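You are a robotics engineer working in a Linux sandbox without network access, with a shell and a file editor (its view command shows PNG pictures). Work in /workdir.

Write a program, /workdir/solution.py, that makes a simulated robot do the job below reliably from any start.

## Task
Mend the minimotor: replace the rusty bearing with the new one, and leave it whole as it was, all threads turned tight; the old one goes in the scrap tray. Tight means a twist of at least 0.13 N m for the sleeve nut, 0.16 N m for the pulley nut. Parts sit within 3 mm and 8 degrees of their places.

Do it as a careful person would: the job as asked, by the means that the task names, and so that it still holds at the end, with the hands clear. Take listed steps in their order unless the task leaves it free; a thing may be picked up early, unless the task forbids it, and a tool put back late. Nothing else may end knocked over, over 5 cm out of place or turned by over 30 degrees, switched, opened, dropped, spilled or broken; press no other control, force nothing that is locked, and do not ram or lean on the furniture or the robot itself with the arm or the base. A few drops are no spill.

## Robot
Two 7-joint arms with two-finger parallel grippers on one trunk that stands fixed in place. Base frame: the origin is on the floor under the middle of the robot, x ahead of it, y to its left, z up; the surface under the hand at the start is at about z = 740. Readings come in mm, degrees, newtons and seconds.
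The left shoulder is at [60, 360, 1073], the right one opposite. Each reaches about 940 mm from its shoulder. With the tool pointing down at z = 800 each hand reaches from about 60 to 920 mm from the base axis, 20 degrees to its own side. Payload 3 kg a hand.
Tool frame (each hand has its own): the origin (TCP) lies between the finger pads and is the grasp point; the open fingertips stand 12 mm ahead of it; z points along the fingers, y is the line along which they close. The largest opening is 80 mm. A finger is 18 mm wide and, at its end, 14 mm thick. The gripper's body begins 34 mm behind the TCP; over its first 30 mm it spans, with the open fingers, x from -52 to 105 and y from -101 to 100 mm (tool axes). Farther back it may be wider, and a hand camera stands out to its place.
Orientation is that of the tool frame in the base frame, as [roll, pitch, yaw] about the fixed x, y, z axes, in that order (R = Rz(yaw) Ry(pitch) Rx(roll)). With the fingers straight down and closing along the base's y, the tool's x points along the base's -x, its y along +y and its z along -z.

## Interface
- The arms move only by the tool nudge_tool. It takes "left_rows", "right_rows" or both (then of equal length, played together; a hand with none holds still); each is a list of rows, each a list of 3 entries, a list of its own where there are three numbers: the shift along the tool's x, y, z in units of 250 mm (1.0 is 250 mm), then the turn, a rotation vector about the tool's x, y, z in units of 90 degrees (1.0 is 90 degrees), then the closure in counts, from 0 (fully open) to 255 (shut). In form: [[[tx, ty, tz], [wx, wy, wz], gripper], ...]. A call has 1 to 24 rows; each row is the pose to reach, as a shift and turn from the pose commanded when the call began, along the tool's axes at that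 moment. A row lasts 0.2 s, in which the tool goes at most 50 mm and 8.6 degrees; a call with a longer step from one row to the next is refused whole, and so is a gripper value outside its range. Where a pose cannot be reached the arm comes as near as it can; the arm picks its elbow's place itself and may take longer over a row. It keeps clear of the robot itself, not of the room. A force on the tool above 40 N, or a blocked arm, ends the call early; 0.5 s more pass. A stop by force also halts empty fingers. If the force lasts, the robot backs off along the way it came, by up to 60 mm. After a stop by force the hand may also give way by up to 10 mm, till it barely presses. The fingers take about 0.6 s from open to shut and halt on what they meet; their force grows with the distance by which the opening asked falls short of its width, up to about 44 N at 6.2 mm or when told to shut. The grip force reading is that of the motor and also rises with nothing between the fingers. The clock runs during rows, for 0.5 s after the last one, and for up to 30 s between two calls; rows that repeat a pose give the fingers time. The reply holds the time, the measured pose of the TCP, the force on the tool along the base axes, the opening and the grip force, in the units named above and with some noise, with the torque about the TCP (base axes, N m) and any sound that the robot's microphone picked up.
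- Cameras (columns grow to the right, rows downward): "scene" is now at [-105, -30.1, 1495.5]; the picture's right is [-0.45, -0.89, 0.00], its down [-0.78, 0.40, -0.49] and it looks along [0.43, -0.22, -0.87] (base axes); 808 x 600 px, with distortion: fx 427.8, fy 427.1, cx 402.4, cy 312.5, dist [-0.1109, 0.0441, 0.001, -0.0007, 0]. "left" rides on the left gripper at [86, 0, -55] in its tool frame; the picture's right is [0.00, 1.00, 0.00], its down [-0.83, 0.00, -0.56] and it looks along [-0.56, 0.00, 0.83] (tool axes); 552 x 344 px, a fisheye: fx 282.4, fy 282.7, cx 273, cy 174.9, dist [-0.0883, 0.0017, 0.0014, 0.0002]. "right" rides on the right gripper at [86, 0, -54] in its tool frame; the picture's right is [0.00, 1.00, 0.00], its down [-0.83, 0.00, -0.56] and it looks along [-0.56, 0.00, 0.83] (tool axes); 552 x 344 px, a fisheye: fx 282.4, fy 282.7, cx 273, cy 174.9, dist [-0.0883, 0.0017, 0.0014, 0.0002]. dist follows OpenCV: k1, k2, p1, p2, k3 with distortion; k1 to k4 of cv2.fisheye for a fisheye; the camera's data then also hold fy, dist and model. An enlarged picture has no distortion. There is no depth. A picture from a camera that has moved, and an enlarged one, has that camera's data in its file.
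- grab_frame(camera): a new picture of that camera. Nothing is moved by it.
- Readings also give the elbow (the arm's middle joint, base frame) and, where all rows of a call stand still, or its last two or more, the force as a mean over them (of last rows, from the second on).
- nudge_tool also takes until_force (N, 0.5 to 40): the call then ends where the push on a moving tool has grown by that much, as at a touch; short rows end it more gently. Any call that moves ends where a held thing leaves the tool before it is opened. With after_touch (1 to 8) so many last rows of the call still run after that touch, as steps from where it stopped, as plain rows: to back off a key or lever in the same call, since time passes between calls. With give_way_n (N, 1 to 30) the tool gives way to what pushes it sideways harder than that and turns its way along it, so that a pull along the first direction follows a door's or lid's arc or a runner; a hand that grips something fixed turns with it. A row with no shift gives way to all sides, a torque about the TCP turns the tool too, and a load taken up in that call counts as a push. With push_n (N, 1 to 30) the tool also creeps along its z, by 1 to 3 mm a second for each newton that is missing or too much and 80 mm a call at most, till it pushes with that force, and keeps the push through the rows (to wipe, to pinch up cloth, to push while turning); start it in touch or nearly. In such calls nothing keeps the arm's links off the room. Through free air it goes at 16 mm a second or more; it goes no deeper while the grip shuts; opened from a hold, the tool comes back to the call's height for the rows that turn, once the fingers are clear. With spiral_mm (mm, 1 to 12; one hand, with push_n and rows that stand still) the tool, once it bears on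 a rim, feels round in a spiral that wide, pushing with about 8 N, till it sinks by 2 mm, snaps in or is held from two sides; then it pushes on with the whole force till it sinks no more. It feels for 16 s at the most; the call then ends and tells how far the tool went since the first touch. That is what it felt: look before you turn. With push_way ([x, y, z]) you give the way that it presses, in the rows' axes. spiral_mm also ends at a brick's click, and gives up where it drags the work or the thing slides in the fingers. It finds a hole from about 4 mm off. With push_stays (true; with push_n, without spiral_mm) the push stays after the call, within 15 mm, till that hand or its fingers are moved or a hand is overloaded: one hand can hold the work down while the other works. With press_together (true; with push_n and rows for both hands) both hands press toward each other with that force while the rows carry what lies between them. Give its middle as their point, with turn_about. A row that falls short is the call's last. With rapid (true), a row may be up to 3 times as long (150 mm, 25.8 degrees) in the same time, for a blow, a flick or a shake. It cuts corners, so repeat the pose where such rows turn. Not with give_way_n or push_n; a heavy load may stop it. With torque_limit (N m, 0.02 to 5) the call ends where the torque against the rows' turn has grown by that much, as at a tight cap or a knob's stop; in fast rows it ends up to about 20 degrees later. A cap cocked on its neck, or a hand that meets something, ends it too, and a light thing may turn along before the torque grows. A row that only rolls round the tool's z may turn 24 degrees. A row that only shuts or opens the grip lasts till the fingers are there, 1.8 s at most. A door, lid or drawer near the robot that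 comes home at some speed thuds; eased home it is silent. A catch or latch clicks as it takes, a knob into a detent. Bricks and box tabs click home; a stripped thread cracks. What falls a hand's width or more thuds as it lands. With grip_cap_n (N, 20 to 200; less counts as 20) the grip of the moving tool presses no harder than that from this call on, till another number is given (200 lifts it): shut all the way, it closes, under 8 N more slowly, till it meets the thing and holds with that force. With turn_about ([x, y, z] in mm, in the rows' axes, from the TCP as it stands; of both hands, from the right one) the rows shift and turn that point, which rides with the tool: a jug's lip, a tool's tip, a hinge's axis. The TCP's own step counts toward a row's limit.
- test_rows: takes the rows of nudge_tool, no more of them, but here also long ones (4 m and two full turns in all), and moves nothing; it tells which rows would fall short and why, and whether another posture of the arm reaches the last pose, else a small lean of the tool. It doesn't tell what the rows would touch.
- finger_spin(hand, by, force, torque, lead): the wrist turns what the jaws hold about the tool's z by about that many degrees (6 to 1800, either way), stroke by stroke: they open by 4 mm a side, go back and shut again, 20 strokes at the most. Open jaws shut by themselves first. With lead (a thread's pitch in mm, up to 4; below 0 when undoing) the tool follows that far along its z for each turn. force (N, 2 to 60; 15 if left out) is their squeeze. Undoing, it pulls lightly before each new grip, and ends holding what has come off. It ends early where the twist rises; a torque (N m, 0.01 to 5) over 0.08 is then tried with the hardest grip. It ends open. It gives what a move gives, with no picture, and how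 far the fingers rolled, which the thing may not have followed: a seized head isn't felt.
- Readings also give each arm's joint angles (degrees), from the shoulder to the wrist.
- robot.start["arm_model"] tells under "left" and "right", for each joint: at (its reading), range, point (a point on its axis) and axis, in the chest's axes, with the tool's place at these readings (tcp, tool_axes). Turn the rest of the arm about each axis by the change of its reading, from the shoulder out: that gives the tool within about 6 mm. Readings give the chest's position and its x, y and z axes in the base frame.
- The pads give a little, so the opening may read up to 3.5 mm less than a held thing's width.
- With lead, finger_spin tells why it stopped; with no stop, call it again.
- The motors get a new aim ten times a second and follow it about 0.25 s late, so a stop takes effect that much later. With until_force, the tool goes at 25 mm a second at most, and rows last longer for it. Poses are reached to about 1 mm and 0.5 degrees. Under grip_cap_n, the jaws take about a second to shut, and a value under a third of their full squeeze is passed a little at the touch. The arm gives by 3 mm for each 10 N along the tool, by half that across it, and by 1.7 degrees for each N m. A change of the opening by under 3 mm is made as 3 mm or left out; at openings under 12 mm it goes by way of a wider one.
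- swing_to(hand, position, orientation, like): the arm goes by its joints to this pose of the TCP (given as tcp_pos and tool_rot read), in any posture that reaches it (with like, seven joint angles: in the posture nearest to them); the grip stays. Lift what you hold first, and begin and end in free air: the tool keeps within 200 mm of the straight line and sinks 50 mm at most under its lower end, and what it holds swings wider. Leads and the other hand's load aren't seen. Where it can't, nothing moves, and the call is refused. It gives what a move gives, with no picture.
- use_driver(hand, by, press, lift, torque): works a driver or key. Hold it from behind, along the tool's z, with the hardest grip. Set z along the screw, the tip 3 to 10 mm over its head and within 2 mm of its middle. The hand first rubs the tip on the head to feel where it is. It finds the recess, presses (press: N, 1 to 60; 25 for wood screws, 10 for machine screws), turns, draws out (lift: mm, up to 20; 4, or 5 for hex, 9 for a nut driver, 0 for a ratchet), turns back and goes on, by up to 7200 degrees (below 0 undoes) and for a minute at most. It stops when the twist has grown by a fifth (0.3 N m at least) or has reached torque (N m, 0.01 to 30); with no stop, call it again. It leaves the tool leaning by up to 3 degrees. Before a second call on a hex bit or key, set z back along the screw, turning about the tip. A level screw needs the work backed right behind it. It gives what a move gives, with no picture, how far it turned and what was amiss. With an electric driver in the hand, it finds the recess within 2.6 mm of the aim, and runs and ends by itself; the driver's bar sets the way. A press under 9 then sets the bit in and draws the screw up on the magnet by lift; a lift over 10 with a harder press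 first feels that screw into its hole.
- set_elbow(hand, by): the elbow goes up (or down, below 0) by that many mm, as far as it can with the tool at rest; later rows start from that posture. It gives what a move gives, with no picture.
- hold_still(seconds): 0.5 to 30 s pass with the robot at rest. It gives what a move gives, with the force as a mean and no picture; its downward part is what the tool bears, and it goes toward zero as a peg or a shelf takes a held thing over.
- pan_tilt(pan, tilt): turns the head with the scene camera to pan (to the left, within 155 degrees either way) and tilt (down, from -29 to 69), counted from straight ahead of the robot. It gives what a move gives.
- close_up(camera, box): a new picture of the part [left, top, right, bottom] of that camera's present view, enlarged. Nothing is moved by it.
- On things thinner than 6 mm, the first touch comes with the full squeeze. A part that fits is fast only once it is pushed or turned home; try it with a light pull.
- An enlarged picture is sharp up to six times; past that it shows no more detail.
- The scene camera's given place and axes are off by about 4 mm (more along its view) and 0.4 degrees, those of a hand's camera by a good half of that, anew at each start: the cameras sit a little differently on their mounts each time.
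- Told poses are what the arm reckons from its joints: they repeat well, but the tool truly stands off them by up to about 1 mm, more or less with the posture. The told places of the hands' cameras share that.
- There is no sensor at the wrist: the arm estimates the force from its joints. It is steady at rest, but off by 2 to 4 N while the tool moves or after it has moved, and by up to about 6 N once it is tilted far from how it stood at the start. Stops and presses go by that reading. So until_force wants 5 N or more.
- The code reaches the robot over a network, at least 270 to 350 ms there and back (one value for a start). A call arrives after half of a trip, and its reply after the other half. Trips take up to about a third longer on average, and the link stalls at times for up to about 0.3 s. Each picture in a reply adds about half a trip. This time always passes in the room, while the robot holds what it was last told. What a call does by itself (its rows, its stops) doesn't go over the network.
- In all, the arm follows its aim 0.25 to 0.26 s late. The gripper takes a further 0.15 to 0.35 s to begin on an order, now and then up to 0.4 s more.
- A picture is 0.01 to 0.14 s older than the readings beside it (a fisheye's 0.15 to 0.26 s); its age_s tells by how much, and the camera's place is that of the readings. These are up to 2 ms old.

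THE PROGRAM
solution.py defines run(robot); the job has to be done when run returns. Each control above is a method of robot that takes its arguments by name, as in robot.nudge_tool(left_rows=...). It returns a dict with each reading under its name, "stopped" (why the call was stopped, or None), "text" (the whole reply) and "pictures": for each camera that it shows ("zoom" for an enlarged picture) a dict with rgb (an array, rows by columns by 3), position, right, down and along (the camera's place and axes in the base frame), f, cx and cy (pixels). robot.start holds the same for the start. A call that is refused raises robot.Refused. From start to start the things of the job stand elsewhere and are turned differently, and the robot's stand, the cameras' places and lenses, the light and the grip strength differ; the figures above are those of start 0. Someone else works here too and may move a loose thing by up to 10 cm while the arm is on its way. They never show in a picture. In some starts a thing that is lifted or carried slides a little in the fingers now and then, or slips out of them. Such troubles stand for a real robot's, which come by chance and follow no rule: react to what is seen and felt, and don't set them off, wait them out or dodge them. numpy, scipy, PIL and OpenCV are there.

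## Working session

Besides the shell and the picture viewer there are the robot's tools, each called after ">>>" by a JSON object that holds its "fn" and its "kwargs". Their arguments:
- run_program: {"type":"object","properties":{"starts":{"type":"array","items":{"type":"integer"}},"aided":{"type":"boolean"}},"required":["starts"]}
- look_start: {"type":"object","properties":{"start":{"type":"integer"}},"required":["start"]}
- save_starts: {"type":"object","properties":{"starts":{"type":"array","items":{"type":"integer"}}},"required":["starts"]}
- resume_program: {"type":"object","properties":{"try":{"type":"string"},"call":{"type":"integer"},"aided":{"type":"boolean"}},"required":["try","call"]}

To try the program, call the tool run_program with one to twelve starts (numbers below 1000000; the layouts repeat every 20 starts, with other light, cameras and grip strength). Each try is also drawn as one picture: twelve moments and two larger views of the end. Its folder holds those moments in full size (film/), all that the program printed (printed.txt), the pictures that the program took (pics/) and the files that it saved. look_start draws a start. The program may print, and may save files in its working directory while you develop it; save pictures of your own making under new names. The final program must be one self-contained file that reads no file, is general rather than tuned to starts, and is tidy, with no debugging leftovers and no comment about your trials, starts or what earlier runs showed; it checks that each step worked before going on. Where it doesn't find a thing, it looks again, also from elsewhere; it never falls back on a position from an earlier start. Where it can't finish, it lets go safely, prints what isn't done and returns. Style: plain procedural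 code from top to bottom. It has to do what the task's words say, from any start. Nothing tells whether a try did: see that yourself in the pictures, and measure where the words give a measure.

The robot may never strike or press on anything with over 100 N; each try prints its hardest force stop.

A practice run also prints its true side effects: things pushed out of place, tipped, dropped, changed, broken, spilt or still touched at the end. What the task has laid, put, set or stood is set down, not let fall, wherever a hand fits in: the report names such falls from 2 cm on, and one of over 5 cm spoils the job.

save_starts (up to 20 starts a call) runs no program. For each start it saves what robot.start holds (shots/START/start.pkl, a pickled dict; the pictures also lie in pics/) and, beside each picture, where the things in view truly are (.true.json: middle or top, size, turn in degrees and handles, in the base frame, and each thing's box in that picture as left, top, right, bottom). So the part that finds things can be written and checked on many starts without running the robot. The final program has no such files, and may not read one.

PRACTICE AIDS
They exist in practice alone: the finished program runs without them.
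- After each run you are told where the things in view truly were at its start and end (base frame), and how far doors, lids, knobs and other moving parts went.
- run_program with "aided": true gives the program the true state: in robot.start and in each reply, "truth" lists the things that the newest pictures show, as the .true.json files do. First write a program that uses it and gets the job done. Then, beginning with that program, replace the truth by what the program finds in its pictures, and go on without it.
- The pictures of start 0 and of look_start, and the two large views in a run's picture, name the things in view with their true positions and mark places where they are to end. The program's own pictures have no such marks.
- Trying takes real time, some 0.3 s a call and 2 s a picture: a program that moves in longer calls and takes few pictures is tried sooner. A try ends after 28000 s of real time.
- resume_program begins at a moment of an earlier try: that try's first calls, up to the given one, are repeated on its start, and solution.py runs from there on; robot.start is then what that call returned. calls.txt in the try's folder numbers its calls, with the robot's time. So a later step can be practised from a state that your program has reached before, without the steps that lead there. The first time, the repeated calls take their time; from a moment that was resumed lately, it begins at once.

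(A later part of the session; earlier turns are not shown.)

```bash
cd /workdir && for d in runs/046_start23*; do echo $d; ls -lt --time-style=full-iso $d | sed -n '2,4p' | awk '{print $6,$7,$9}'; ls -ltr --time-style=full-iso $d/pics | sed -n '2p;$p' | awk '{print $6,$7,$9}'; done; for d in runs/043_start*; do echo -n "$d "; ls -ltr --time-style=full-iso $d/pics | sed -n '2p;$p' | awk '{printf "%s ", $7}'; stat -c %y $d/film.png; done; ls -l --time-style=full-iso dev/main_v3j.py solution.py
```

```text
runs/046_start233
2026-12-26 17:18:32.815858502 film
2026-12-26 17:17:53.724128453 log.txt
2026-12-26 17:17:53.724128453 printed.txt
1970-01-01 00:00:00.000000000 652_zoom.png
1970-01-01 00:00:00.000000000 000_left.json
runs/046_start234
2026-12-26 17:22:35.299867365 film
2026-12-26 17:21:59.069320670 log.txt
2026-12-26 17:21:59.069320670 printed.txt
1970-01-01 00:00:00.000000000 783_zoom.png
1970-01-01 00:00:00.000000000 000_left.json
runs/046_start235
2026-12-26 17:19:25.347860422 film
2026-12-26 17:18:49.165745189 log.txt
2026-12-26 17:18:49.165745189 printed.txt
1970-01-01 00:00:00.000000000 679_zoom.png
1970-01-01 00:00:00.000000000 000_left.json
runs/043_start86 00:00:00.000000000 00:00:00.000000000 1970-01-01 00:00:00.000000000 +0000
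runs/043_start87 00:00:00.000000000 00:00:00.000000000 1970-01-01 00:00:00.000000000 +0000
runs/043_start88 00:00:00.000000000 00:00:00.000000000 1970-01-01 00:00:00.000000000 +0000
runs/043_start89 00:00:00.000000000 00:00:00.000000000 1970-01-01 00:00:00.000000000 +0000
runs/043_start90 00:00:00.000000000 00:00:00.000000000 1970-01-01 00:00:00.000000000 +0000
runs/043_start91 00:00:00.000000000 00:00:00.000000000 1970-01-01 00:00:00.000000000 +0000
runs/043_start92 00:00:00.000000000 00:00:00.000000000 1970-01-01 00:00:00.000000000 +0000
runs/043_start93 00:00:00.000000000 00:00:00.000000000 1970-01-01 00:00:00.000000000 +0000
runs/043_start94 00:00:00.000000000 00:00:00.000000000 1970-01-01 00:00:00.000000000 +0000
runs/043_start95 00:00:00.000000000 00:00:00.000000000 1970-01-01 00:00:00.000000000 +0000
runs/043_start96 00:00:00.000000000 00:00:00.000000000 1970-01-01 00:00:00.000000000 +0000
runs/043_start97 00:00:00.000000000 00:00:00.000000000 1970-01-01 00:00:00.000000000 +0000
-rw-r--r-- 1 agent agent 78235 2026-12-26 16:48:26.879344065 +0000 dev/main_v3j.py
-rw-r--r-- 1 agent agent 78235 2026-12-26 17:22:54.567147902 +0000 solution.py
```

```bash
cd /workdir; for d in runs/04[2-6]_start*; do echo -n "$d "; stat -c %y $d/printed.txt | cut -c12-19 | tr '\n' ' '; stat -c %y $d/film | cut -c12-19| tr '\n' ' '; ls $d/pics | grep -c png; done; df -h /workdir | tail -1; cat dev/x_move.py | head -60
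```

```text
runs/042_start213 15:06:17 15:06:40 13
runs/043_start86 15:31:07 15:31:34 100
runs/043_start87 15:28:04 15:28:37 87
runs/043_start88 15:29:08 15:29:37 98
runs/043_start89 15:28:39 15:29:04 86
runs/043_start90 15:29:04 15:29:34 92
runs/043_start91 15:29:16 15:29:42 89
runs/043_start92 15:28:29 15:28:56 87
runs/043_start93 15:29:23 15:29:51 93
runs/043_start94 15:29:39 15:30:10 96
runs/043_start95 15:28:51 15:29:19 90
runs/043_start96 15:27:37 15:28:14 87
runs/043_start97 15:28:06 15:28:38 86
runs/044_start219 16:01:56 16:02:27 145
runs/044_start220 16:00:44 16:01:23 143
runs/044_start221 16:05:58 16:06:34 173
runs/044_start222 16:04:17 16:05:00 154
runs/044_start223 16:06:30 16:07:07 210
runs/044_start224 16:06:19 16:07:05 161
runs/044_start225 16:03:09 16:03:43 147
runs/044_start226 15:49:26 15:49:49 79
runs/044_start227 15:59:52 16:00:29 126
runs/044_start228 15:44:03 15:44:20 63
runs/044_start229 16:08:10 16:08:48 184
runs/044_start230 16:00:57 16:01:28 137
runs/045_start231 16:37:58 16:38:31 111
runs/045_start232 16:36:39 16:37:08 93
runs/045_start233 16:34:43 16:35:12 113
runs/045_start234 16:43:00 16:43:33 200
runs/045_start235 16:38:19 16:38:48 103
runs/045_start236 16:38:01 16:38:34 110
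runs/045_start237 16:37:48 16:38:18 98
runs/045_start246 16:37:59 16:38:28 103
runs/046_start233 17:17:53 17:18:32 94
runs/046_start234 17:21:59 17:22:35 122
runs/046_start235 17:18:49 17:19:25 98
/dev/vda        252G   14G   69G  17% /

# ---- move lab: one part is parked on a later part's place, and the program believes it at its own
import random as _rnd
_B = {}
_handle2, _run2 = handle, run


def handle(robot, job, part, deliver):
    names = list(job["parts"])
    if deliver is park and names.index(part["name"]) == _B["moved"]:
        other, own = job["parts"][names[_B["victim"]]], part["park"]
        for _ in range(200):
            off = turned(_rnd.uniform(0, 360))[:2, 0] * _rnd.uniform(0.1, 0.95) * (radius_of(part) + radius_of(other))
            part["park"] = tuple(np.add(other["park"], off))
            if room_at(job, part, spot(job["board"], *part["park"])) > 10:
                break
        _log("LAB", part["name"], "goes on the place of", other["name"], "off", off)
        _print0("LAB", part["name"], "on", other["name"], np.round(off))
        _handle2(robot, job, part, deliver)
        part["park"] = own
        part["at"] = np.r_[spot(job["board"], *own)[:3], part["at"][3:]]
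    else:
        _handle2(robot, job, part, deliver)


def run(robot):
    _rnd.seed(int(abs(robot.start["left_tcp_pos"][0]) * 1000 + robot.start["pictures"]["scene"]["f"] * 1000) + _SEED)
    _B["victim"] = _rnd.choice([5, 5, 5, 5, 4, 3, 3, 2, 1])
    _B["moved"] = _rnd.randrange(_B["victim"])
    _run2(robot)
```

>>> {"fn": "run_program", "kwargs": {"starts": [98,99,300,301,302,303,304,305,306,307,308,309]}}

```text
start 98: the program ran to its end; ended at 1142 s after 527 calls; force stops 0; side effects: none; picture: runs/047_start98/film.png
truly, at the start (base frame, mm): end shield middle [505.0, -5.0, 871.0], turned -90.0 degrees; drive pulley middle [505.0, -5.0, 911.0], turned -90.0 degrees; new bearing middle [504.0, -167.0, 763.0], turned -168.0 degrees; sleeve nut middle [505.0, 40.0, 885.0], turned -90.0 degrees; sleeve nut middle [505.0, -50.0, 885.0], turned -90.0 degrees; pulley nut middle [505.0, -5.0, 931.0], turned -90.0 degrees; rebuild scrap top [500.0, -260.0, 761.0], turned -90.0 degrees; minimotor body middle [517.0, -5.0, 846.0], turned -90.0 degrees; bearing kit board middle [495.0, -5.0, 763.0], turned -90.0 degrees
truly, at the end (base frame, mm): end shield middle [506.0, -5.0, 871.0], turned -90.0 degrees; shaft collar middle [506.0, -5.0, 893.0], turned -89.0 degrees; drive pulley middle [506.0, -5.0, 911.0], turned -89.0 degrees; new bearing middle [506.0, -5.0, 871.0], turned -154.0 degrees; sleeve nut middle [506.0, 40.0, 885.0], turned 5.0 degrees; sleeve nut middle [506.0, -50.0, 885.0], turned 3.0 degrees; pulley nut middle [506.0, -5.0, 931.0], turned 152.0 degrees; rusty bearing middle [504.0, -261.0, 767.0], turned -120.0 degrees; rebuild scrap top [500.0, -260.0, 761.0], turned -90.0 degrees; crumpled work shirt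 middle [729.0, 482.0, 786.0], its own corners (two of the hem, then the upper outer ends) [[686.0, 383.0, 742.0], [705.0, 415.0, 741.0], [769.0, 385.0, 771.0], [755.0, 386.0, 744.0]], the middle of its top edge [750.0, 540.0, 819.0], 13% lying open; shop towel middle [746.0, -533.0, 756.0], its own corners [[772.0, -554.0, 741.0], [806.0, -466.0, 772.0], [766.0, -425.0, 741.0], [647.0, -639.0, 741.0]], 27% lying open; scrap tray middle [500.0, -260.0, 768.0], turned -90.0 degrees
The minimotor has its new bearing and is whole again.

start 99: the program ran to its end; ended at 1152 s after 532 calls; force stops 0; side effects: none; picture: runs/047_start99/film.png
truly, at the start (base frame, mm): end shield middle [455.0, -5.0, 871.0], turned -90.0 degrees; drive pulley middle [455.0, -5.0, 911.0], turned -90.0 degrees; new bearing middle [335.0, -192.0, 763.0], turned 120.0 degrees; sleeve nut middle [455.0, 40.0, 885.0], turned -90.0 degrees; sleeve nut middle [455.0, -50.0, 885.0], turned -90.0 degrees; pulley nut middle [455.0, -5.0, 931.0], turned -90.0 degrees; rebuild scrap top [476.0, -144.0, 761.0], turned -179.0 degrees; minimotor leaflet middle [703.0, -164.0, 873.0], turned -91.0 degrees; minimotor body middle [467.0, -5.0, 846.0], turned -90.0 degrees; scrap tray middle [476.0, -144.0, 768.0], turned -179.0 degrees
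truly, at the end (base frame, mm): end shield middle [456.0, -4.0, 871.0], turned -91.0 degrees; shaft collar middle [456.0, -4.0, 893.0], turned -91.0 degrees; drive pulley middle [456.0, -5.0, 911.0], turned -91.0 degrees; new bearing middle [456.0, -4.0, 871.0], turned 120.0 degrees; sleeve nut middle [456.0, 41.0, 885.0], turned 5.0 degrees; sleeve nut middle [455.0, -49.0, 885.0], turned 4.0 degrees; pulley nut middle [456.0, -4.0, 931.0], turned 154.0 degrees; rusty bearing middle [476.0, -144.0, 767.0], turned -46.0 degrees; rebuild scrap top [477.0, -144.0, 761.0], turned -179.0 degrees; crumpled work shirt middle [679.0, 482.0, 786.0], its own corners (two of the hem, then the upper outer ends) [[636.0, 383.0, 742.0], [655.0, 415.0, 741.0], [719.0, 385.0, 771.0], [705.0, 386.0, 744.0]], the middle of its top edge [700.0, 540.0, 819.0], 13% lying open; shop towel middle [696.0, -533.0, 756.0], its own corners [[722.0, -554.0, 741.0], [756.0, -466.0, 772.0], [716.0, -425.0, 741.0], [597.0, -639.0, 741.0]], 27% lying open
The minimotor has its new bearing and is whole again.

start 300: the program ran to its end; ended at 1244 s after 552 calls; force stops 0; side effects: none; picture: runs/047_start300/film.png
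truly, at the start (base frame, mm): end shield middle [455.0, -5.0, 871.0], turned -90.0 degrees; drive pulley middle [455.0, -5.0, 911.0], turned -90.0 degrees; new bearing middle [338.0, -190.0, 763.0], turned 171.0 degrees; sleeve nut middle [455.0, 40.0, 885.0], turned -90.0 degrees; sleeve nut middle [455.0, -50.0, 885.0], turned -90.0 degrees; pulley nut middle [455.0, -5.0, 931.0], turned -90.0 degrees; rebuild scrap top [450.0, -260.0, 761.0], turned -90.0 degrees; minimotor body middle [467.0, -5.0, 846.0], turned -90.0 degrees; minimotor leaflet middle [742.0, -201.0, 873.0], turned -96.0 degrees
truly, at the end (base frame, mm): end shield middle [455.0, -6.0, 871.0], turned -89.0 degrees; shaft collar middle [456.0, -6.0, 893.0], turned -101.0 degrees; drive pulley middle [456.0, -6.0, 911.0], turned -89.0 degrees; new bearing middle [456.0, -6.0, 871.0], turned -173.0 degrees; sleeve nut middle [455.0, 39.0, 885.0], turned 124.0 degrees; sleeve nut middle [456.0, -51.0, 885.0], turned -25.0 degrees; pulley nut middle [456.0, -6.0, 931.0], turned 154.0 degrees; rusty bearing middle [452.0, -261.0, 767.0], turned -121.0 degrees; rebuild scrap top [450.0, -260.0, 761.0], turned -90.0 degrees; crumpled work shirt middle [679.0, 482.0, 786.0], its own corners (two of the hem, then the upper outer ends) [[636.0, 383.0, 742.0], [655.0, 415.0, 741.0], [719.0, 385.0, 771.0], [705.0, 386.0, 744.0]], the middle of its top edge [700.0, 540.0, 819.0], 13% lying open; shop towel middle [696.0, -533.0, 756.0], its own corners [[722.0, -554.0, 741.0], [756.0, -466.0, 772.0], [716.0, -425.0, 741.0], [597.0, -639.0, 741.0]], 27% lying open; scrap tray middle [450.0, -260.0, 768.0], turned -90.0 degrees; minimotor leaflet middle [742.0, -201.0, 873.0], turned -96.0 degrees
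the left sleeve nut slipped out; trying again
The minimotor has its new bearing and is whole again.

start 301: the program ran to its end; ended at 1355 s after 649 calls; force stops 0; side effects: none; picture: runs/047_start301/film.png
truly, at the start (base frame, mm): end shield middle [505.0, 45.0, 871.0], turned -90.0 degrees; drive pulley middle [505.0, 45.0, 911.0], turned -90.0 degrees; new bearing middle [430.0, -131.0, 763.0], turned 150.0 degrees; sleeve nut middle [505.0, 90.0, 885.0], turned -90.0 degrees; sleeve nut middle [505.0, 0.0, 885.0], turned -90.0 degrees; pulley nut middle [505.0, 45.0, 931.0], turned -90.0 degrees; rebuild scrap top [538.0, -117.0, 761.0], turned -175.0 degrees; scrap tray middle [538.0, -117.0, 768.0], turned -175.0 degrees; minimotor leaflet middle [799.0, -124.0, 873.0], turned -85.0 degrees; minimotor body middle [517.0, 45.0, 846.0], turned -90.0 degrees; bearing kit board middle [495.0, 45.0, 763.0], turned -90.0 degrees
truly, at the end (base frame, mm): end shield middle [507.0, 46.0, 871.0], turned -91.0 degrees; shaft collar middle [506.0, 46.0, 893.0], turned -136.0 degrees; drive pulley middle [507.0, 45.0, 911.0], turned -91.0 degrees; new bearing middle [506.0, 46.0, 871.0], turned 165.0 degrees; sleeve nut middle [507.0, 91.0, 885.0], turned 175.0 degrees; sleeve nut middle [506.0, 1.0, 885.0], turned 4.0 degrees; pulley nut middle [506.0, 46.0, 931.0], turned 135.0 degrees; rusty bearing middle [539.0, -113.0, 767.0], turned -30.0 degrees; rebuild scrap top [539.0, -117.0, 761.0], turned -175.0 degrees; crumpled work shirt middle [729.0, 532.0, 786.0], its own corners (two of the hem, then the upper outer ends) [[686.0, 434.0, 742.0], [704.0, 465.0, 741.0], [768.0, 435.0, 771.0], [754.0, 436.0, 744.0]],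 the middle of its top edge [750.0, 590.0, 819.0], 13% lying open; shop towel middle [746.0, -482.0, 756.0], its own corners [[772.0, -504.0, 741.0], [806.0, -415.0, 772.0], [766.0, -375.0, 741.0], [647.0, -589.0, 741.0]], 27% lying open
the collar slipped out; trying again
the left sleeve nut slipped out; trying again
the left sleeve nut slipped out; trying again
The minimotor has its new bearing and is whole again.

start 302: the program ran to its end; ended at 1337 s after 585 calls; force stops 0; side effects: none; picture: runs/047_start302/film.png
truly, at the start (base frame, mm): end shield middle [505.0, -5.0, 871.0], turned -90.0 degrees; drive pulley middle [505.0, -5.0, 911.0], turned -90.0 degrees; new bearing middle [416.0, -241.0, 763.0], turned 54.0 degrees; sleeve nut middle [505.0, 40.0, 885.0], turned -90.0 degrees; sleeve nut middle [505.0, -50.0, 885.0], turned -90.0 degrees; pulley nut middle [505.0, -5.0, 931.0], turned -90.0 degrees; rebuild scrap top [526.0, -187.0, 761.0], turned -178.0 degrees; minimotor leaflet middle [765.0, -208.0, 873.0], turned -91.0 degrees; minimotor body middle [517.0, -5.0, 846.0], turned -90.0 degrees; scrap tray middle [526.0, -187.0, 768.0], turned -178.0 degrees; crumpled work shirt middle [729.0, 482.0, 786.0], its own corners (two of the hem, then the upper outer ends) [[686.0, 384.0, 742.0], [704.0, 415.0, 741.0], [768.0, 385.0, 771.0], [754.0, 386.0, 744.0]], the middle of its top edge [750.0, 540.0, 819.0], 13% lying open
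truly, at the end (base frame, mm): end shield middle [505.0, -7.0, 871.0], turned -87.0 degrees; shaft collar middle [505.0, -7.0, 893.0], turned -86.0 degrees; drive pulley middle [505.0, -7.0, 911.0], turned -87.0 degrees; new bearing middle [505.0, -7.0, 871.0], turned 42.0 degrees; sleeve nut middle [502.0, 38.0, 885.0], turned -15.0 degrees; sleeve nut middle [508.0, -52.0, 885.0], turned 65.0 degrees; pulley nut middle [505.0, -7.0, 931.0], turned 137.0 degrees; rusty bearing middle [523.0, -190.0, 767.0], turned -33.0 degrees; rebuild scrap top [526.0, -188.0, 761.0], turned -178.0 degrees; crumpled work shirt middle [729.0, 482.0, 786.0], its own corners (two of the hem, then the upper outer ends) [[686.0, 384.0, 742.0], [704.0, 415.0, 741.0], [768.0, 385.0, 771.0], [754.0, 386.0, 744.0]], the middle of its top edge [750.0, 540.0, 819.0], 13% lying open; shop towel middle [746.0, -532.0, 756.0], its own corners [[772.0, -554.0, 741.0], [806.0, -465.0, 772.0], [766.0, -425.0, 741.0], [648.0, -639.0, 741.0]], 27% lying open
the right sleeve nut doesn't stand where it was put; trying again
The minimotor has its new bearing and is whole again.

start 303: the program ran to its end; ended at 1174 s after 524 calls; force stops 0; side effects: none; picture: runs/047_start303/film.png
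truly, at the start (base frame, mm): end shield middle [455.0, 95.0, 871.0], turned -90.0 degrees; drive pulley middle [455.0, 95.0, 911.0], turned -90.0 degrees; new bearing middle [331.0, -99.0, 763.0], turned 125.0 degrees; sleeve nut middle [455.0, 140.0, 885.0], turned -90.0 degrees; sleeve nut middle [455.0, 50.0, 885.0], turned -90.0 degrees; pulley nut middle [455.0, 95.0, 931.0], turned -90.0 degrees; rebuild scrap top [448.0, -103.0, 761.0], turned -1.0 degrees; minimotor body middle [467.0, 95.0, 846.0], turned -90.0 degrees; scrap tray middle [448.0, -103.0, 768.0], turned -1.0 degrees
truly, at the end (base frame, mm): end shield middle [455.0, 96.0, 871.0], turned -89.0 degrees; shaft collar middle [455.0, 96.0, 893.0], turned -87.0 degrees; drive pulley middle [455.0, 96.0, 911.0], turned -89.0 degrees; new bearing middle [455.0, 96.0, 871.0], turned 126.0 degrees; sleeve nut middle [455.0, 141.0, 885.0], turned -1.0 degrees; sleeve nut middle [455.0, 51.0, 885.0], turned 0.0 degrees; pulley nut middle [455.0, 96.0, 931.0], turned 133.0 degrees; rusty bearing middle [449.0, -101.0, 767.0], turned -30.0 degrees; rebuild scrap top [448.0, -103.0, 761.0], turned -1.0 degrees; crumpled work shirt middle [679.0, 582.0, 786.0], its own corners (two of the hem, then the upper outer ends) [[636.0, 483.0, 742.0], [655.0, 515.0, 741.0], [719.0, 485.0, 771.0], [705.0, 486.0, 744.0]], the middle of its top edge [700.0, 640.0, 819.0], 13% lying open; shop towel middle [696.0, -433.0, 756.0], its own corners [[722.0, -454.0, 741.0], [756.0, -366.0, 772.0], [716.0, -325.0, 741.0], [597.0, -539.0, 741.0]], 27% lying open
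The minimotor has its new bearing and is whole again.

start 304: the program ran to its end; ended at 1202 s after 566 calls; force stops 0; side effects: none; picture: runs/047_start304/film.png
truly, at the start (base frame, mm): end shield middle [455.0, 195.0, 871.0], turned -90.0 degrees; drive pulley middle [455.0, 195.0, 911.0], turned -90.0 degrees; new bearing middle [498.0, 68.0, 763.0], turned -70.0 degrees; sleeve nut middle [455.0, 240.0, 885.0], turned -90.0 degrees; sleeve nut middle [455.0, 150.0, 885.0], turned -90.0 degrees; pulley nut middle [455.0, 195.0, 931.0], turned -90.0 degrees; rebuild scrap top [450.0, -60.0, 761.0], turned -90.0 degrees; minimotor leaflet middle [762.0, 31.0, 873.0], turned -84.0 degrees; scrap tray middle [450.0, -60.0, 768.0], turned -90.0 degrees; minimotor body middle [467.0, 195.0, 846.0], turned -90.0 degrees
truly, at the end (base frame, mm): end shield middle [456.0, 197.0, 871.0], turned -91.0 degrees; shaft collar middle [456.0, 196.0, 893.0], turned -87.0 degrees; drive pulley middle [456.0, 196.0, 911.0], turned -92.0 degrees; sleeve nut middle [457.0, 241.0, 885.0], turned 3.0 degrees; sleeve nut middle [455.0, 151.0, 885.0], turned 2.0 degrees; pulley nut middle [456.0, 196.0, 931.0], turned 133.0 degrees; rusty bearing middle [448.0, -56.0, 767.0], turned 60.0 degrees; rebuild scrap top [451.0, -60.0, 761.0], turned -90.0 degrees; crumpled work shirt middle [678.0, 682.0, 786.0], its own corners (two of the hem, then the upper outer ends) [[636.0, 584.0, 742.0], [654.0, 615.0, 741.0], [718.0, 585.0, 771.0], [704.0, 586.0, 744.0]], the middle of its top edge [700.0, 740.0, 819.0], 13% lying open; shop towel middle [696.0, -332.0, 756.0], its own corners [[722.0, -354.0, 741.0], [756.0, -265.0, 772.0], [716.0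, -225.0, 741.0], [597.0, -439.0, 741.0]], 27% lying open; scrap tray middle [451.0, -60.0, 768.0], turned -90.0 degrees
the collar slipped out; trying again
the collar slipped out; trying again
The minimotor has its new bearing and is whole again.

start 305: the program ran to its end; ended at 1218 s after 583 calls; force stops 0; side effects: none; picture: runs/047_start305/film.png
truly, at the start (base frame, mm): end shield middle [555.0, 95.0, 871.0], turned -90.0 degrees; drive pulley middle [555.0, 95.0, 911.0], turned -90.0 degrees; new bearing middle [444.0, -114.0, 763.0], turned -145.0 degrees; sleeve nut middle [555.0, 140.0, 885.0], turned -90.0 degrees; sleeve nut middle [555.0, 50.0, 885.0], turned -90.0 degrees; pulley nut middle [555.0, 95.0, 931.0], turned -90.0 degrees; rebuild scrap top [563.0, -103.0, 761.0], turned -179.0 degrees; minimotor body middle [567.0, 95.0, 846.0], turned -90.0 degrees; scrap tray middle [563.0, -103.0, 768.0], turned -179.0 degrees
truly, at the end (base frame, mm): end shield middle [555.0, 96.0, 871.0], turned -89.0 degrees; shaft collar middle [555.0, 96.0, 893.0], turned -90.0 degrees; drive pulley middle [554.0, 96.0, 911.0], turned -90.0 degrees; new bearing middle [555.0, 96.0, 871.0], turned -143.0 degrees; sleeve nut middle [554.0, 141.0, 885.0], turned -13.0 degrees; sleeve nut middle [555.0, 51.0, 885.0], turned 5.0 degrees; pulley nut middle [555.0, 96.0, 931.0], turned 152.0 degrees; rusty bearing middle [562.0, -99.0, 767.0], turned -30.0 degrees; rebuild scrap top [563.0, -103.0, 761.0], turned -179.0 degrees; crumpled work shirt middle [779.0, 582.0, 786.0], its own corners (two of the hem, then the upper outer ends) [[736.0, 483.0, 742.0], [755.0, 515.0, 741.0], [819.0, 485.0, 771.0], [805.0, 486.0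, 744.0]], the middle of its top edge [800.0, 640.0, 819.0], 13% lying open; shop towel middle [796.0, -433.0, 756.0], its own corners [[822.0, -454.0, 741.0], [856.0, -366.0, 772.0], [816.0, -325.0, 741.0], [697.0, -539.0, 741.0]], 27% lying open
The minimotor has its new bearing and is whole again.

start 306: the program ran to its end; ended at 1125 s after 515 calls; force stops 0; side effects: none; picture: runs/047_start306/film.png
truly, at the start (base frame, mm): end shield middle [555.0, 145.0, 871.0], turned -90.0 degrees; drive pulley middle [555.0, 145.0, 911.0], turned -90.0 degrees; new bearing middle [564.0, 16.0, 763.0], turned -102.0 degrees; sleeve nut middle [555.0, 190.0, 885.0], turned -90.0 degrees; sleeve nut middle [555.0, 100.0, 885.0], turned -90.0 degrees; pulley nut middle [555.0, 145.0, 931.0], turned -90.0 degrees; rebuild scrap top [444.0, -21.0, 761.0], turned -33.0 degrees; scrap tray middle [444.0, -21.0, 768.0], turned -33.0 degrees; minimotor body middle [567.0, 145.0, 846.0], turned -90.0 degrees; minimotor leaflet middle [835.0, -28.0, 873.0], turned -100.0 degrees
truly, at the end (base frame, mm): end shield middle [555.0, 144.0, 871.0], turned -90.0 degrees; shaft collar middle [555.0, 144.0, 893.0], turned -89.0 degrees; drive pulley middle [555.0, 144.0, 911.0], turned -90.0 degrees; new bearing middle [555.0, 144.0, 871.0], turned -100.0 degrees; sleeve nut middle [555.0, 189.0, 885.0], turned -10.0 degrees; sleeve nut middle [556.0, 99.0, 885.0], turned -4.0 degrees; pulley nut middle [555.0, 144.0, 931.0], turned 134.0 degrees; rusty bearing middle [444.0, -23.0, 767.0], turned -60.0 degrees; rebuild scrap top [444.0, -21.0, 761.0], turned -33.0 degrees; crumpled work shirt middle [778.0, 632.0, 786.0], its own corners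 (two of the hem, then the upper outer ends) [[736.0, 534.0, 742.0], [754.0, 565.0, 741.0], [818.0, 535.0, 771.0], [804.0, 536.0, 744.0]], the middle of its top edge [800.0, 690.0, 819.0], 13% lying open; shop towel middle [796.0, -382.0, 756.0], its own corners [[822.0, -404.0, 741.0], [856.0, -315.0, 772.0], [816.0, -275.0, 741.0], [697.0, -489.0, 741.0]], 27% lying open
The minimotor has its new bearing and is whole again.

start 307: the program ran to its end; ended at 1299 s after 619 calls; force stops 0; side effects: none; picture: runs/047_start307/film.png
truly, at the start (base frame, mm): end shield middle [455.0, 145.0, 871.0], turned -90.0 degrees; drive pulley middle [455.0, 145.0, 911.0], turned -90.0 degrees; new bearing middle [430.0, -5.0, 763.0], turned 45.0 degrees; sleeve nut middle [455.0, 190.0, 885.0], turned -90.0 degrees; sleeve nut middle [455.0, 100.0, 885.0], turned -90.0 degrees; pulley nut middle [455.0, 145.0, 931.0], turned -90.0 degrees; rebuild scrap top [450.0, -110.0, 761.0], turned -90.0 degrees; minimotor leaflet middle [743.0, 28.0, 873.0], turned -97.0 degrees; minimotor body middle [467.0, 145.0, 846.0], turned -90.0 degrees; scrap tray middle [450.0, -110.0, 768.0], turned -90.0 degrees; bearing kit board middle [445.0, 145.0, 763.0], turned -90.0 degrees
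truly, at the end (base frame, mm): end shield middle [455.0, 144.0, 871.0], turned -89.0 degrees; shaft collar middle [455.0, 144.0, 893.0], turned -88.0 degrees; drive pulley middle [455.0, 143.0, 911.0], turned -88.0 degrees; new bearing middle [455.0, 144.0, 871.0], turned 31.0 degrees; sleeve nut middle [454.0, 189.0, 885.0], turned 7.0 degrees; sleeve nut middle [456.0, 99.0, 885.0], turned 167.0 degrees; pulley nut middle [455.0, 144.0, 931.0], turned 133.0 degrees; rusty bearing middle [451.0, -103.0, 767.0], turned -105.0 degrees; rebuild scrap top [450.0, -111.0, 761.0], turned -90.0 degrees; crumpled work shirt middle [679.0, 632.0, 786.0], its own corners (two of the hem, then the upper outer ends) [[636.0, 533.0, 742.0], [655.0, 565.0, 741.0], [719.0, 535.0, 771.0], [705.0, 536.0, 744.0]], the middle of its top edge [700.0, 690.0, 819.0], 13% lying open; shop towel middle [696.0, -383.0, 756.0], its own corners [[722.0, -404.0, 741.0], [756.0, -316.0, 772.0], [716.0, -275.0, 741.0], [597.0, -489.0, 741.0]], 27% lying open; scrap tray middle [450.0, -111.0, 768.0], turned -90.0 degrees
the right sleeve nut slipped out; trying again
The minimotor has its new bearing and is whole again.

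start 308: the program ran to its end; ended at 1204 s after 569 calls; force stops 0; side effects: none; picture: runs/047_start308/film.png
truly, at the start (base frame, mm): end shield middle [455.0, -5.0, 871.0], turned -90.0 degrees; drive pulley middle [455.0, -5.0, 911.0], turned -90.0 degrees; new bearing middle [335.0, -152.0, 763.0], turned 48.0 degrees; sleeve nut middle [455.0, 40.0, 885.0], turned -90.0 degrees; sleeve nut middle [455.0, -50.0, 885.0], turned -90.0 degrees; pulley nut middle [455.0, -5.0, 931.0], turned -90.0 degrees; rebuild scrap top [509.0, -148.0, 761.0], turned 21.0 degrees; scrap tray middle [509.0, -148.0, 768.0], turned 21.0 degrees; minimotor leaflet middle [753.0, -177.0, 873.0], turned -89.0 degrees
truly, at the end (base frame, mm): end shield middle [455.0, -7.0, 871.0], turned -90.0 degrees; shaft collar middle [455.0, -6.0, 893.0], turned -90.0 degrees; drive pulley middle [455.0, -6.0, 911.0], turned -90.0 degrees; new bearing middle [455.0, -6.0, 871.0], turned 45.0 degrees; sleeve nut middle [455.0, 39.0, 885.0], turned 8.0 degrees; sleeve nut middle [455.0, -51.0, 885.0], turned 2.0 degrees; pulley nut middle [455.0, -6.0, 931.0], turned 143.0 degrees; rusty bearing middle [508.0, -149.0, 767.0], turned -48.0 degrees; rebuild scrap top [509.0, -148.0, 761.0], turned 21.0 degrees; crumpled work shirt middle [679.0, 482.0, 786.0], its own corners (two of the hem, then the upper outer ends) [[636.0, 384.0, 742.0], [654.0, 415.0, 741.0], [718.0, 385.0, 771.0], [704.0, 386.0, 744.0]], the middle of its top edge [700.0, 540.0, 819.0], 13% lying open; shop towel middle [696.0, -532.0, 756.0], its own corners [[722.0, -554.0, 741.0], [756.0, -465.0, 772.0], [716.0, -425.0, 741.0], [598.0, -639.0, 741.0]], 27% lying open
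the left sleeve nut slipped out; trying again
The minimotor has its new bearing and is whole again.

start 309: the program ran to its end; ended at 1319 s after 612 calls; force stops 0; side effects: none; picture: runs/047_start309/film.png
truly, at the start (base frame, mm): end shield middle [505.0, 195.0, 871.0], turned -90.0 degrees; drive pulley middle [505.0, 195.0, 911.0], turned -90.0 degrees; new bearing middle [411.0, 71.0, 763.0], turned 95.0 degrees; sleeve nut middle [505.0, 240.0, 885.0], turned -90.0 degrees; sleeve nut middle [505.0, 150.0, 885.0], turned -90.0 degrees; pulley nut middle [505.0, 195.0, 931.0], turned -90.0 degrees; rebuild scrap top [500.0, -60.0, 761.0], turned -90.0 degrees; scrap tray middle [500.0, -60.0, 768.0], turned -90.0 degrees; minimotor body middle [517.0, 195.0, 846.0], turned -90.0 degrees
truly, at the end (base frame, mm): end shield middle [505.0, 195.0, 871.0], turned -93.0 degrees; shaft collar middle [505.0, 195.0, 893.0], turned -96.0 degrees; drive pulley middle [505.0, 196.0, 911.0], turned -96.0 degrees; new bearing middle [505.0, 195.0, 871.0], turned 91.0 degrees; sleeve nut middle [508.0, 240.0, 885.0], turned 113.0 degrees; sleeve nut middle [502.0, 150.0, 885.0], turned 2.0 degrees; pulley nut middle [120.0, 145.0, 53.0], turned -146.0 degrees; rusty bearing middle [495.0, -63.0, 767.0], turned -105.0 degrees; rebuild scrap top [500.0, -60.0, 761.0], turned -90.0 degrees; crumpled work shirt middle [729.0, 682.0, 786.0], its own corners (two of the hem, then the upper outer ends) [[686.0, 583.0, 742.0], [705.0, 615.0, 741.0], [769.0, 585.0, 771.0], [755.0, 586.0, 744.0]], the middle of its top edge [750.0, 740.0, 819.0], 13% lying open; shop towel middle [746.0, -333.0, 756.0], its own corners [[772.0, -354.0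, 741.0], [806.0, -266.0, 772.0], [766.0, -225.0, 741.0], [647.0, -439.0, 741.0]], 27% lying open; scrap tray middle [500.0, -60.0, 768.0], turned -90.0 degrees
Stopped: the pulley nut doesn't get tight. Not done: put back the pulley nut.
```

```bash
cd /workdir && cp solution.py dev/main_v3j_final.py && cat runs/047_start309/printed.txt && ls runs/047_start309 && tail -n 75 runs/047_start309/calls.txt | cut -c1-190 && ls runs/047_start309/pics | grep png | tail -n 16
```

```text
Stopped: the pulley nut doesn't get tight. Not done: put back the pulley nut.
calls.txt
film
film.png
pics
printed.txt
solution.py
538 1184.8 s nudge_tool
539 1187.2 s nudge_tool
540 1188.5 s nudge_tool
541 1189.9 s nudge_tool
542 1192.8 s nudge_tool
543 1194.3 s nudge_tool
544 1196.3 s nudge_tool
545 1197.5 s nudge_tool
546 1199.0 s nudge_tool
547 1201.4 s nudge_tool
548 1203.7 s nudge_tool
549 1204.9 s nudge_tool
550 1206.3 s nudge_tool
551 1208.4 s nudge_tool
552 1211.0 s nudge_tool
553 1212.3 s nudge_tool
554 1213.7 s nudge_tool
555 1216.5 s nudge_tool
556 1218.8 s nudge_tool
557 1220.1 s nudge_tool
558 1221.5 s nudge_tool
559 1223.5 s nudge_tool
560 1225.6 s nudge_tool
561 1226.8 s nudge_tool
562 1228.4 s nudge_tool
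563 1230.0 s nudge_tool
564 1231.5 s nudge_tool
565 1233.3 s nudge_tool
566 1234.5 s nudge_tool
567 1236.0 s nudge_tool
568 1237.8 s nudge_tool
569 1239.2 s nudge_tool
570 1241.0 s nudge_tool
571 1242.3 s nudge_tool
572 1243.9 s nudge_tool
573 1245.9 s nudge_tool
574 1248.4 s nudge_tool
575 1249.6 s nudge_tool
576 1251.3 s nudge_tool
577 1254.5 s nudge_tool
578 1256.9 s nudge_tool
579 1258.1 s nudge_tool
580 1259.6 s nudge_tool
581 1261.4 s nudge_tool
582 1262.8 s nudge_tool
583 1264.7 s nudge_tool
584 1265.9 s nudge_tool
585 1267.5 s nudge_tool
586 1269.9 s nudge_tool
587 1272.2 s nudge_tool
588 1273.5 s nudge_tool
589 1274.9 s nudge_tool
590 1278.1 s nudge_tool
591 1280.6 s nudge_tool
592 1281.8 s nudge_tool
593 1283.2 s nudge_tool
594 1285.1 s nudge_tool
595 1286.5 s nudge_tool
596 1288.4 s nudge_tool
597 1289.7 s nudge_tool
598 1291.1 s nudge_tool
599 1293.5 s nudge_tool
600 1295.8 s nudge_tool
601 1297.0 s nudge_tool
602 1298.4 s nudge_tool
603 1300.0 s nudge_tool
604 1301.5 s nudge_tool
605 1303.5 s nudge_tool
606 1304.8 s nudge_tool
607 1306.2 s nudge_tool
608 1309.2 s nudge_tool
609 1311.8 s nudge_tool
610 1313.2 s nudge_tool
611 1317.3 s nudge_tool
612 1318.5 s nudge_tool
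464_zoom.png
503_zoom.png
510_zoom.png
518_zoom.png
519_zoom.png
521_zoom.png
527_zoom.png
533_zoom.png
542_zoom.png
543_zoom.png
545_zoom.png
550_zoom.png
556_zoom.png
564_zoom.png
565_zoom.png
567_zoom.png
```

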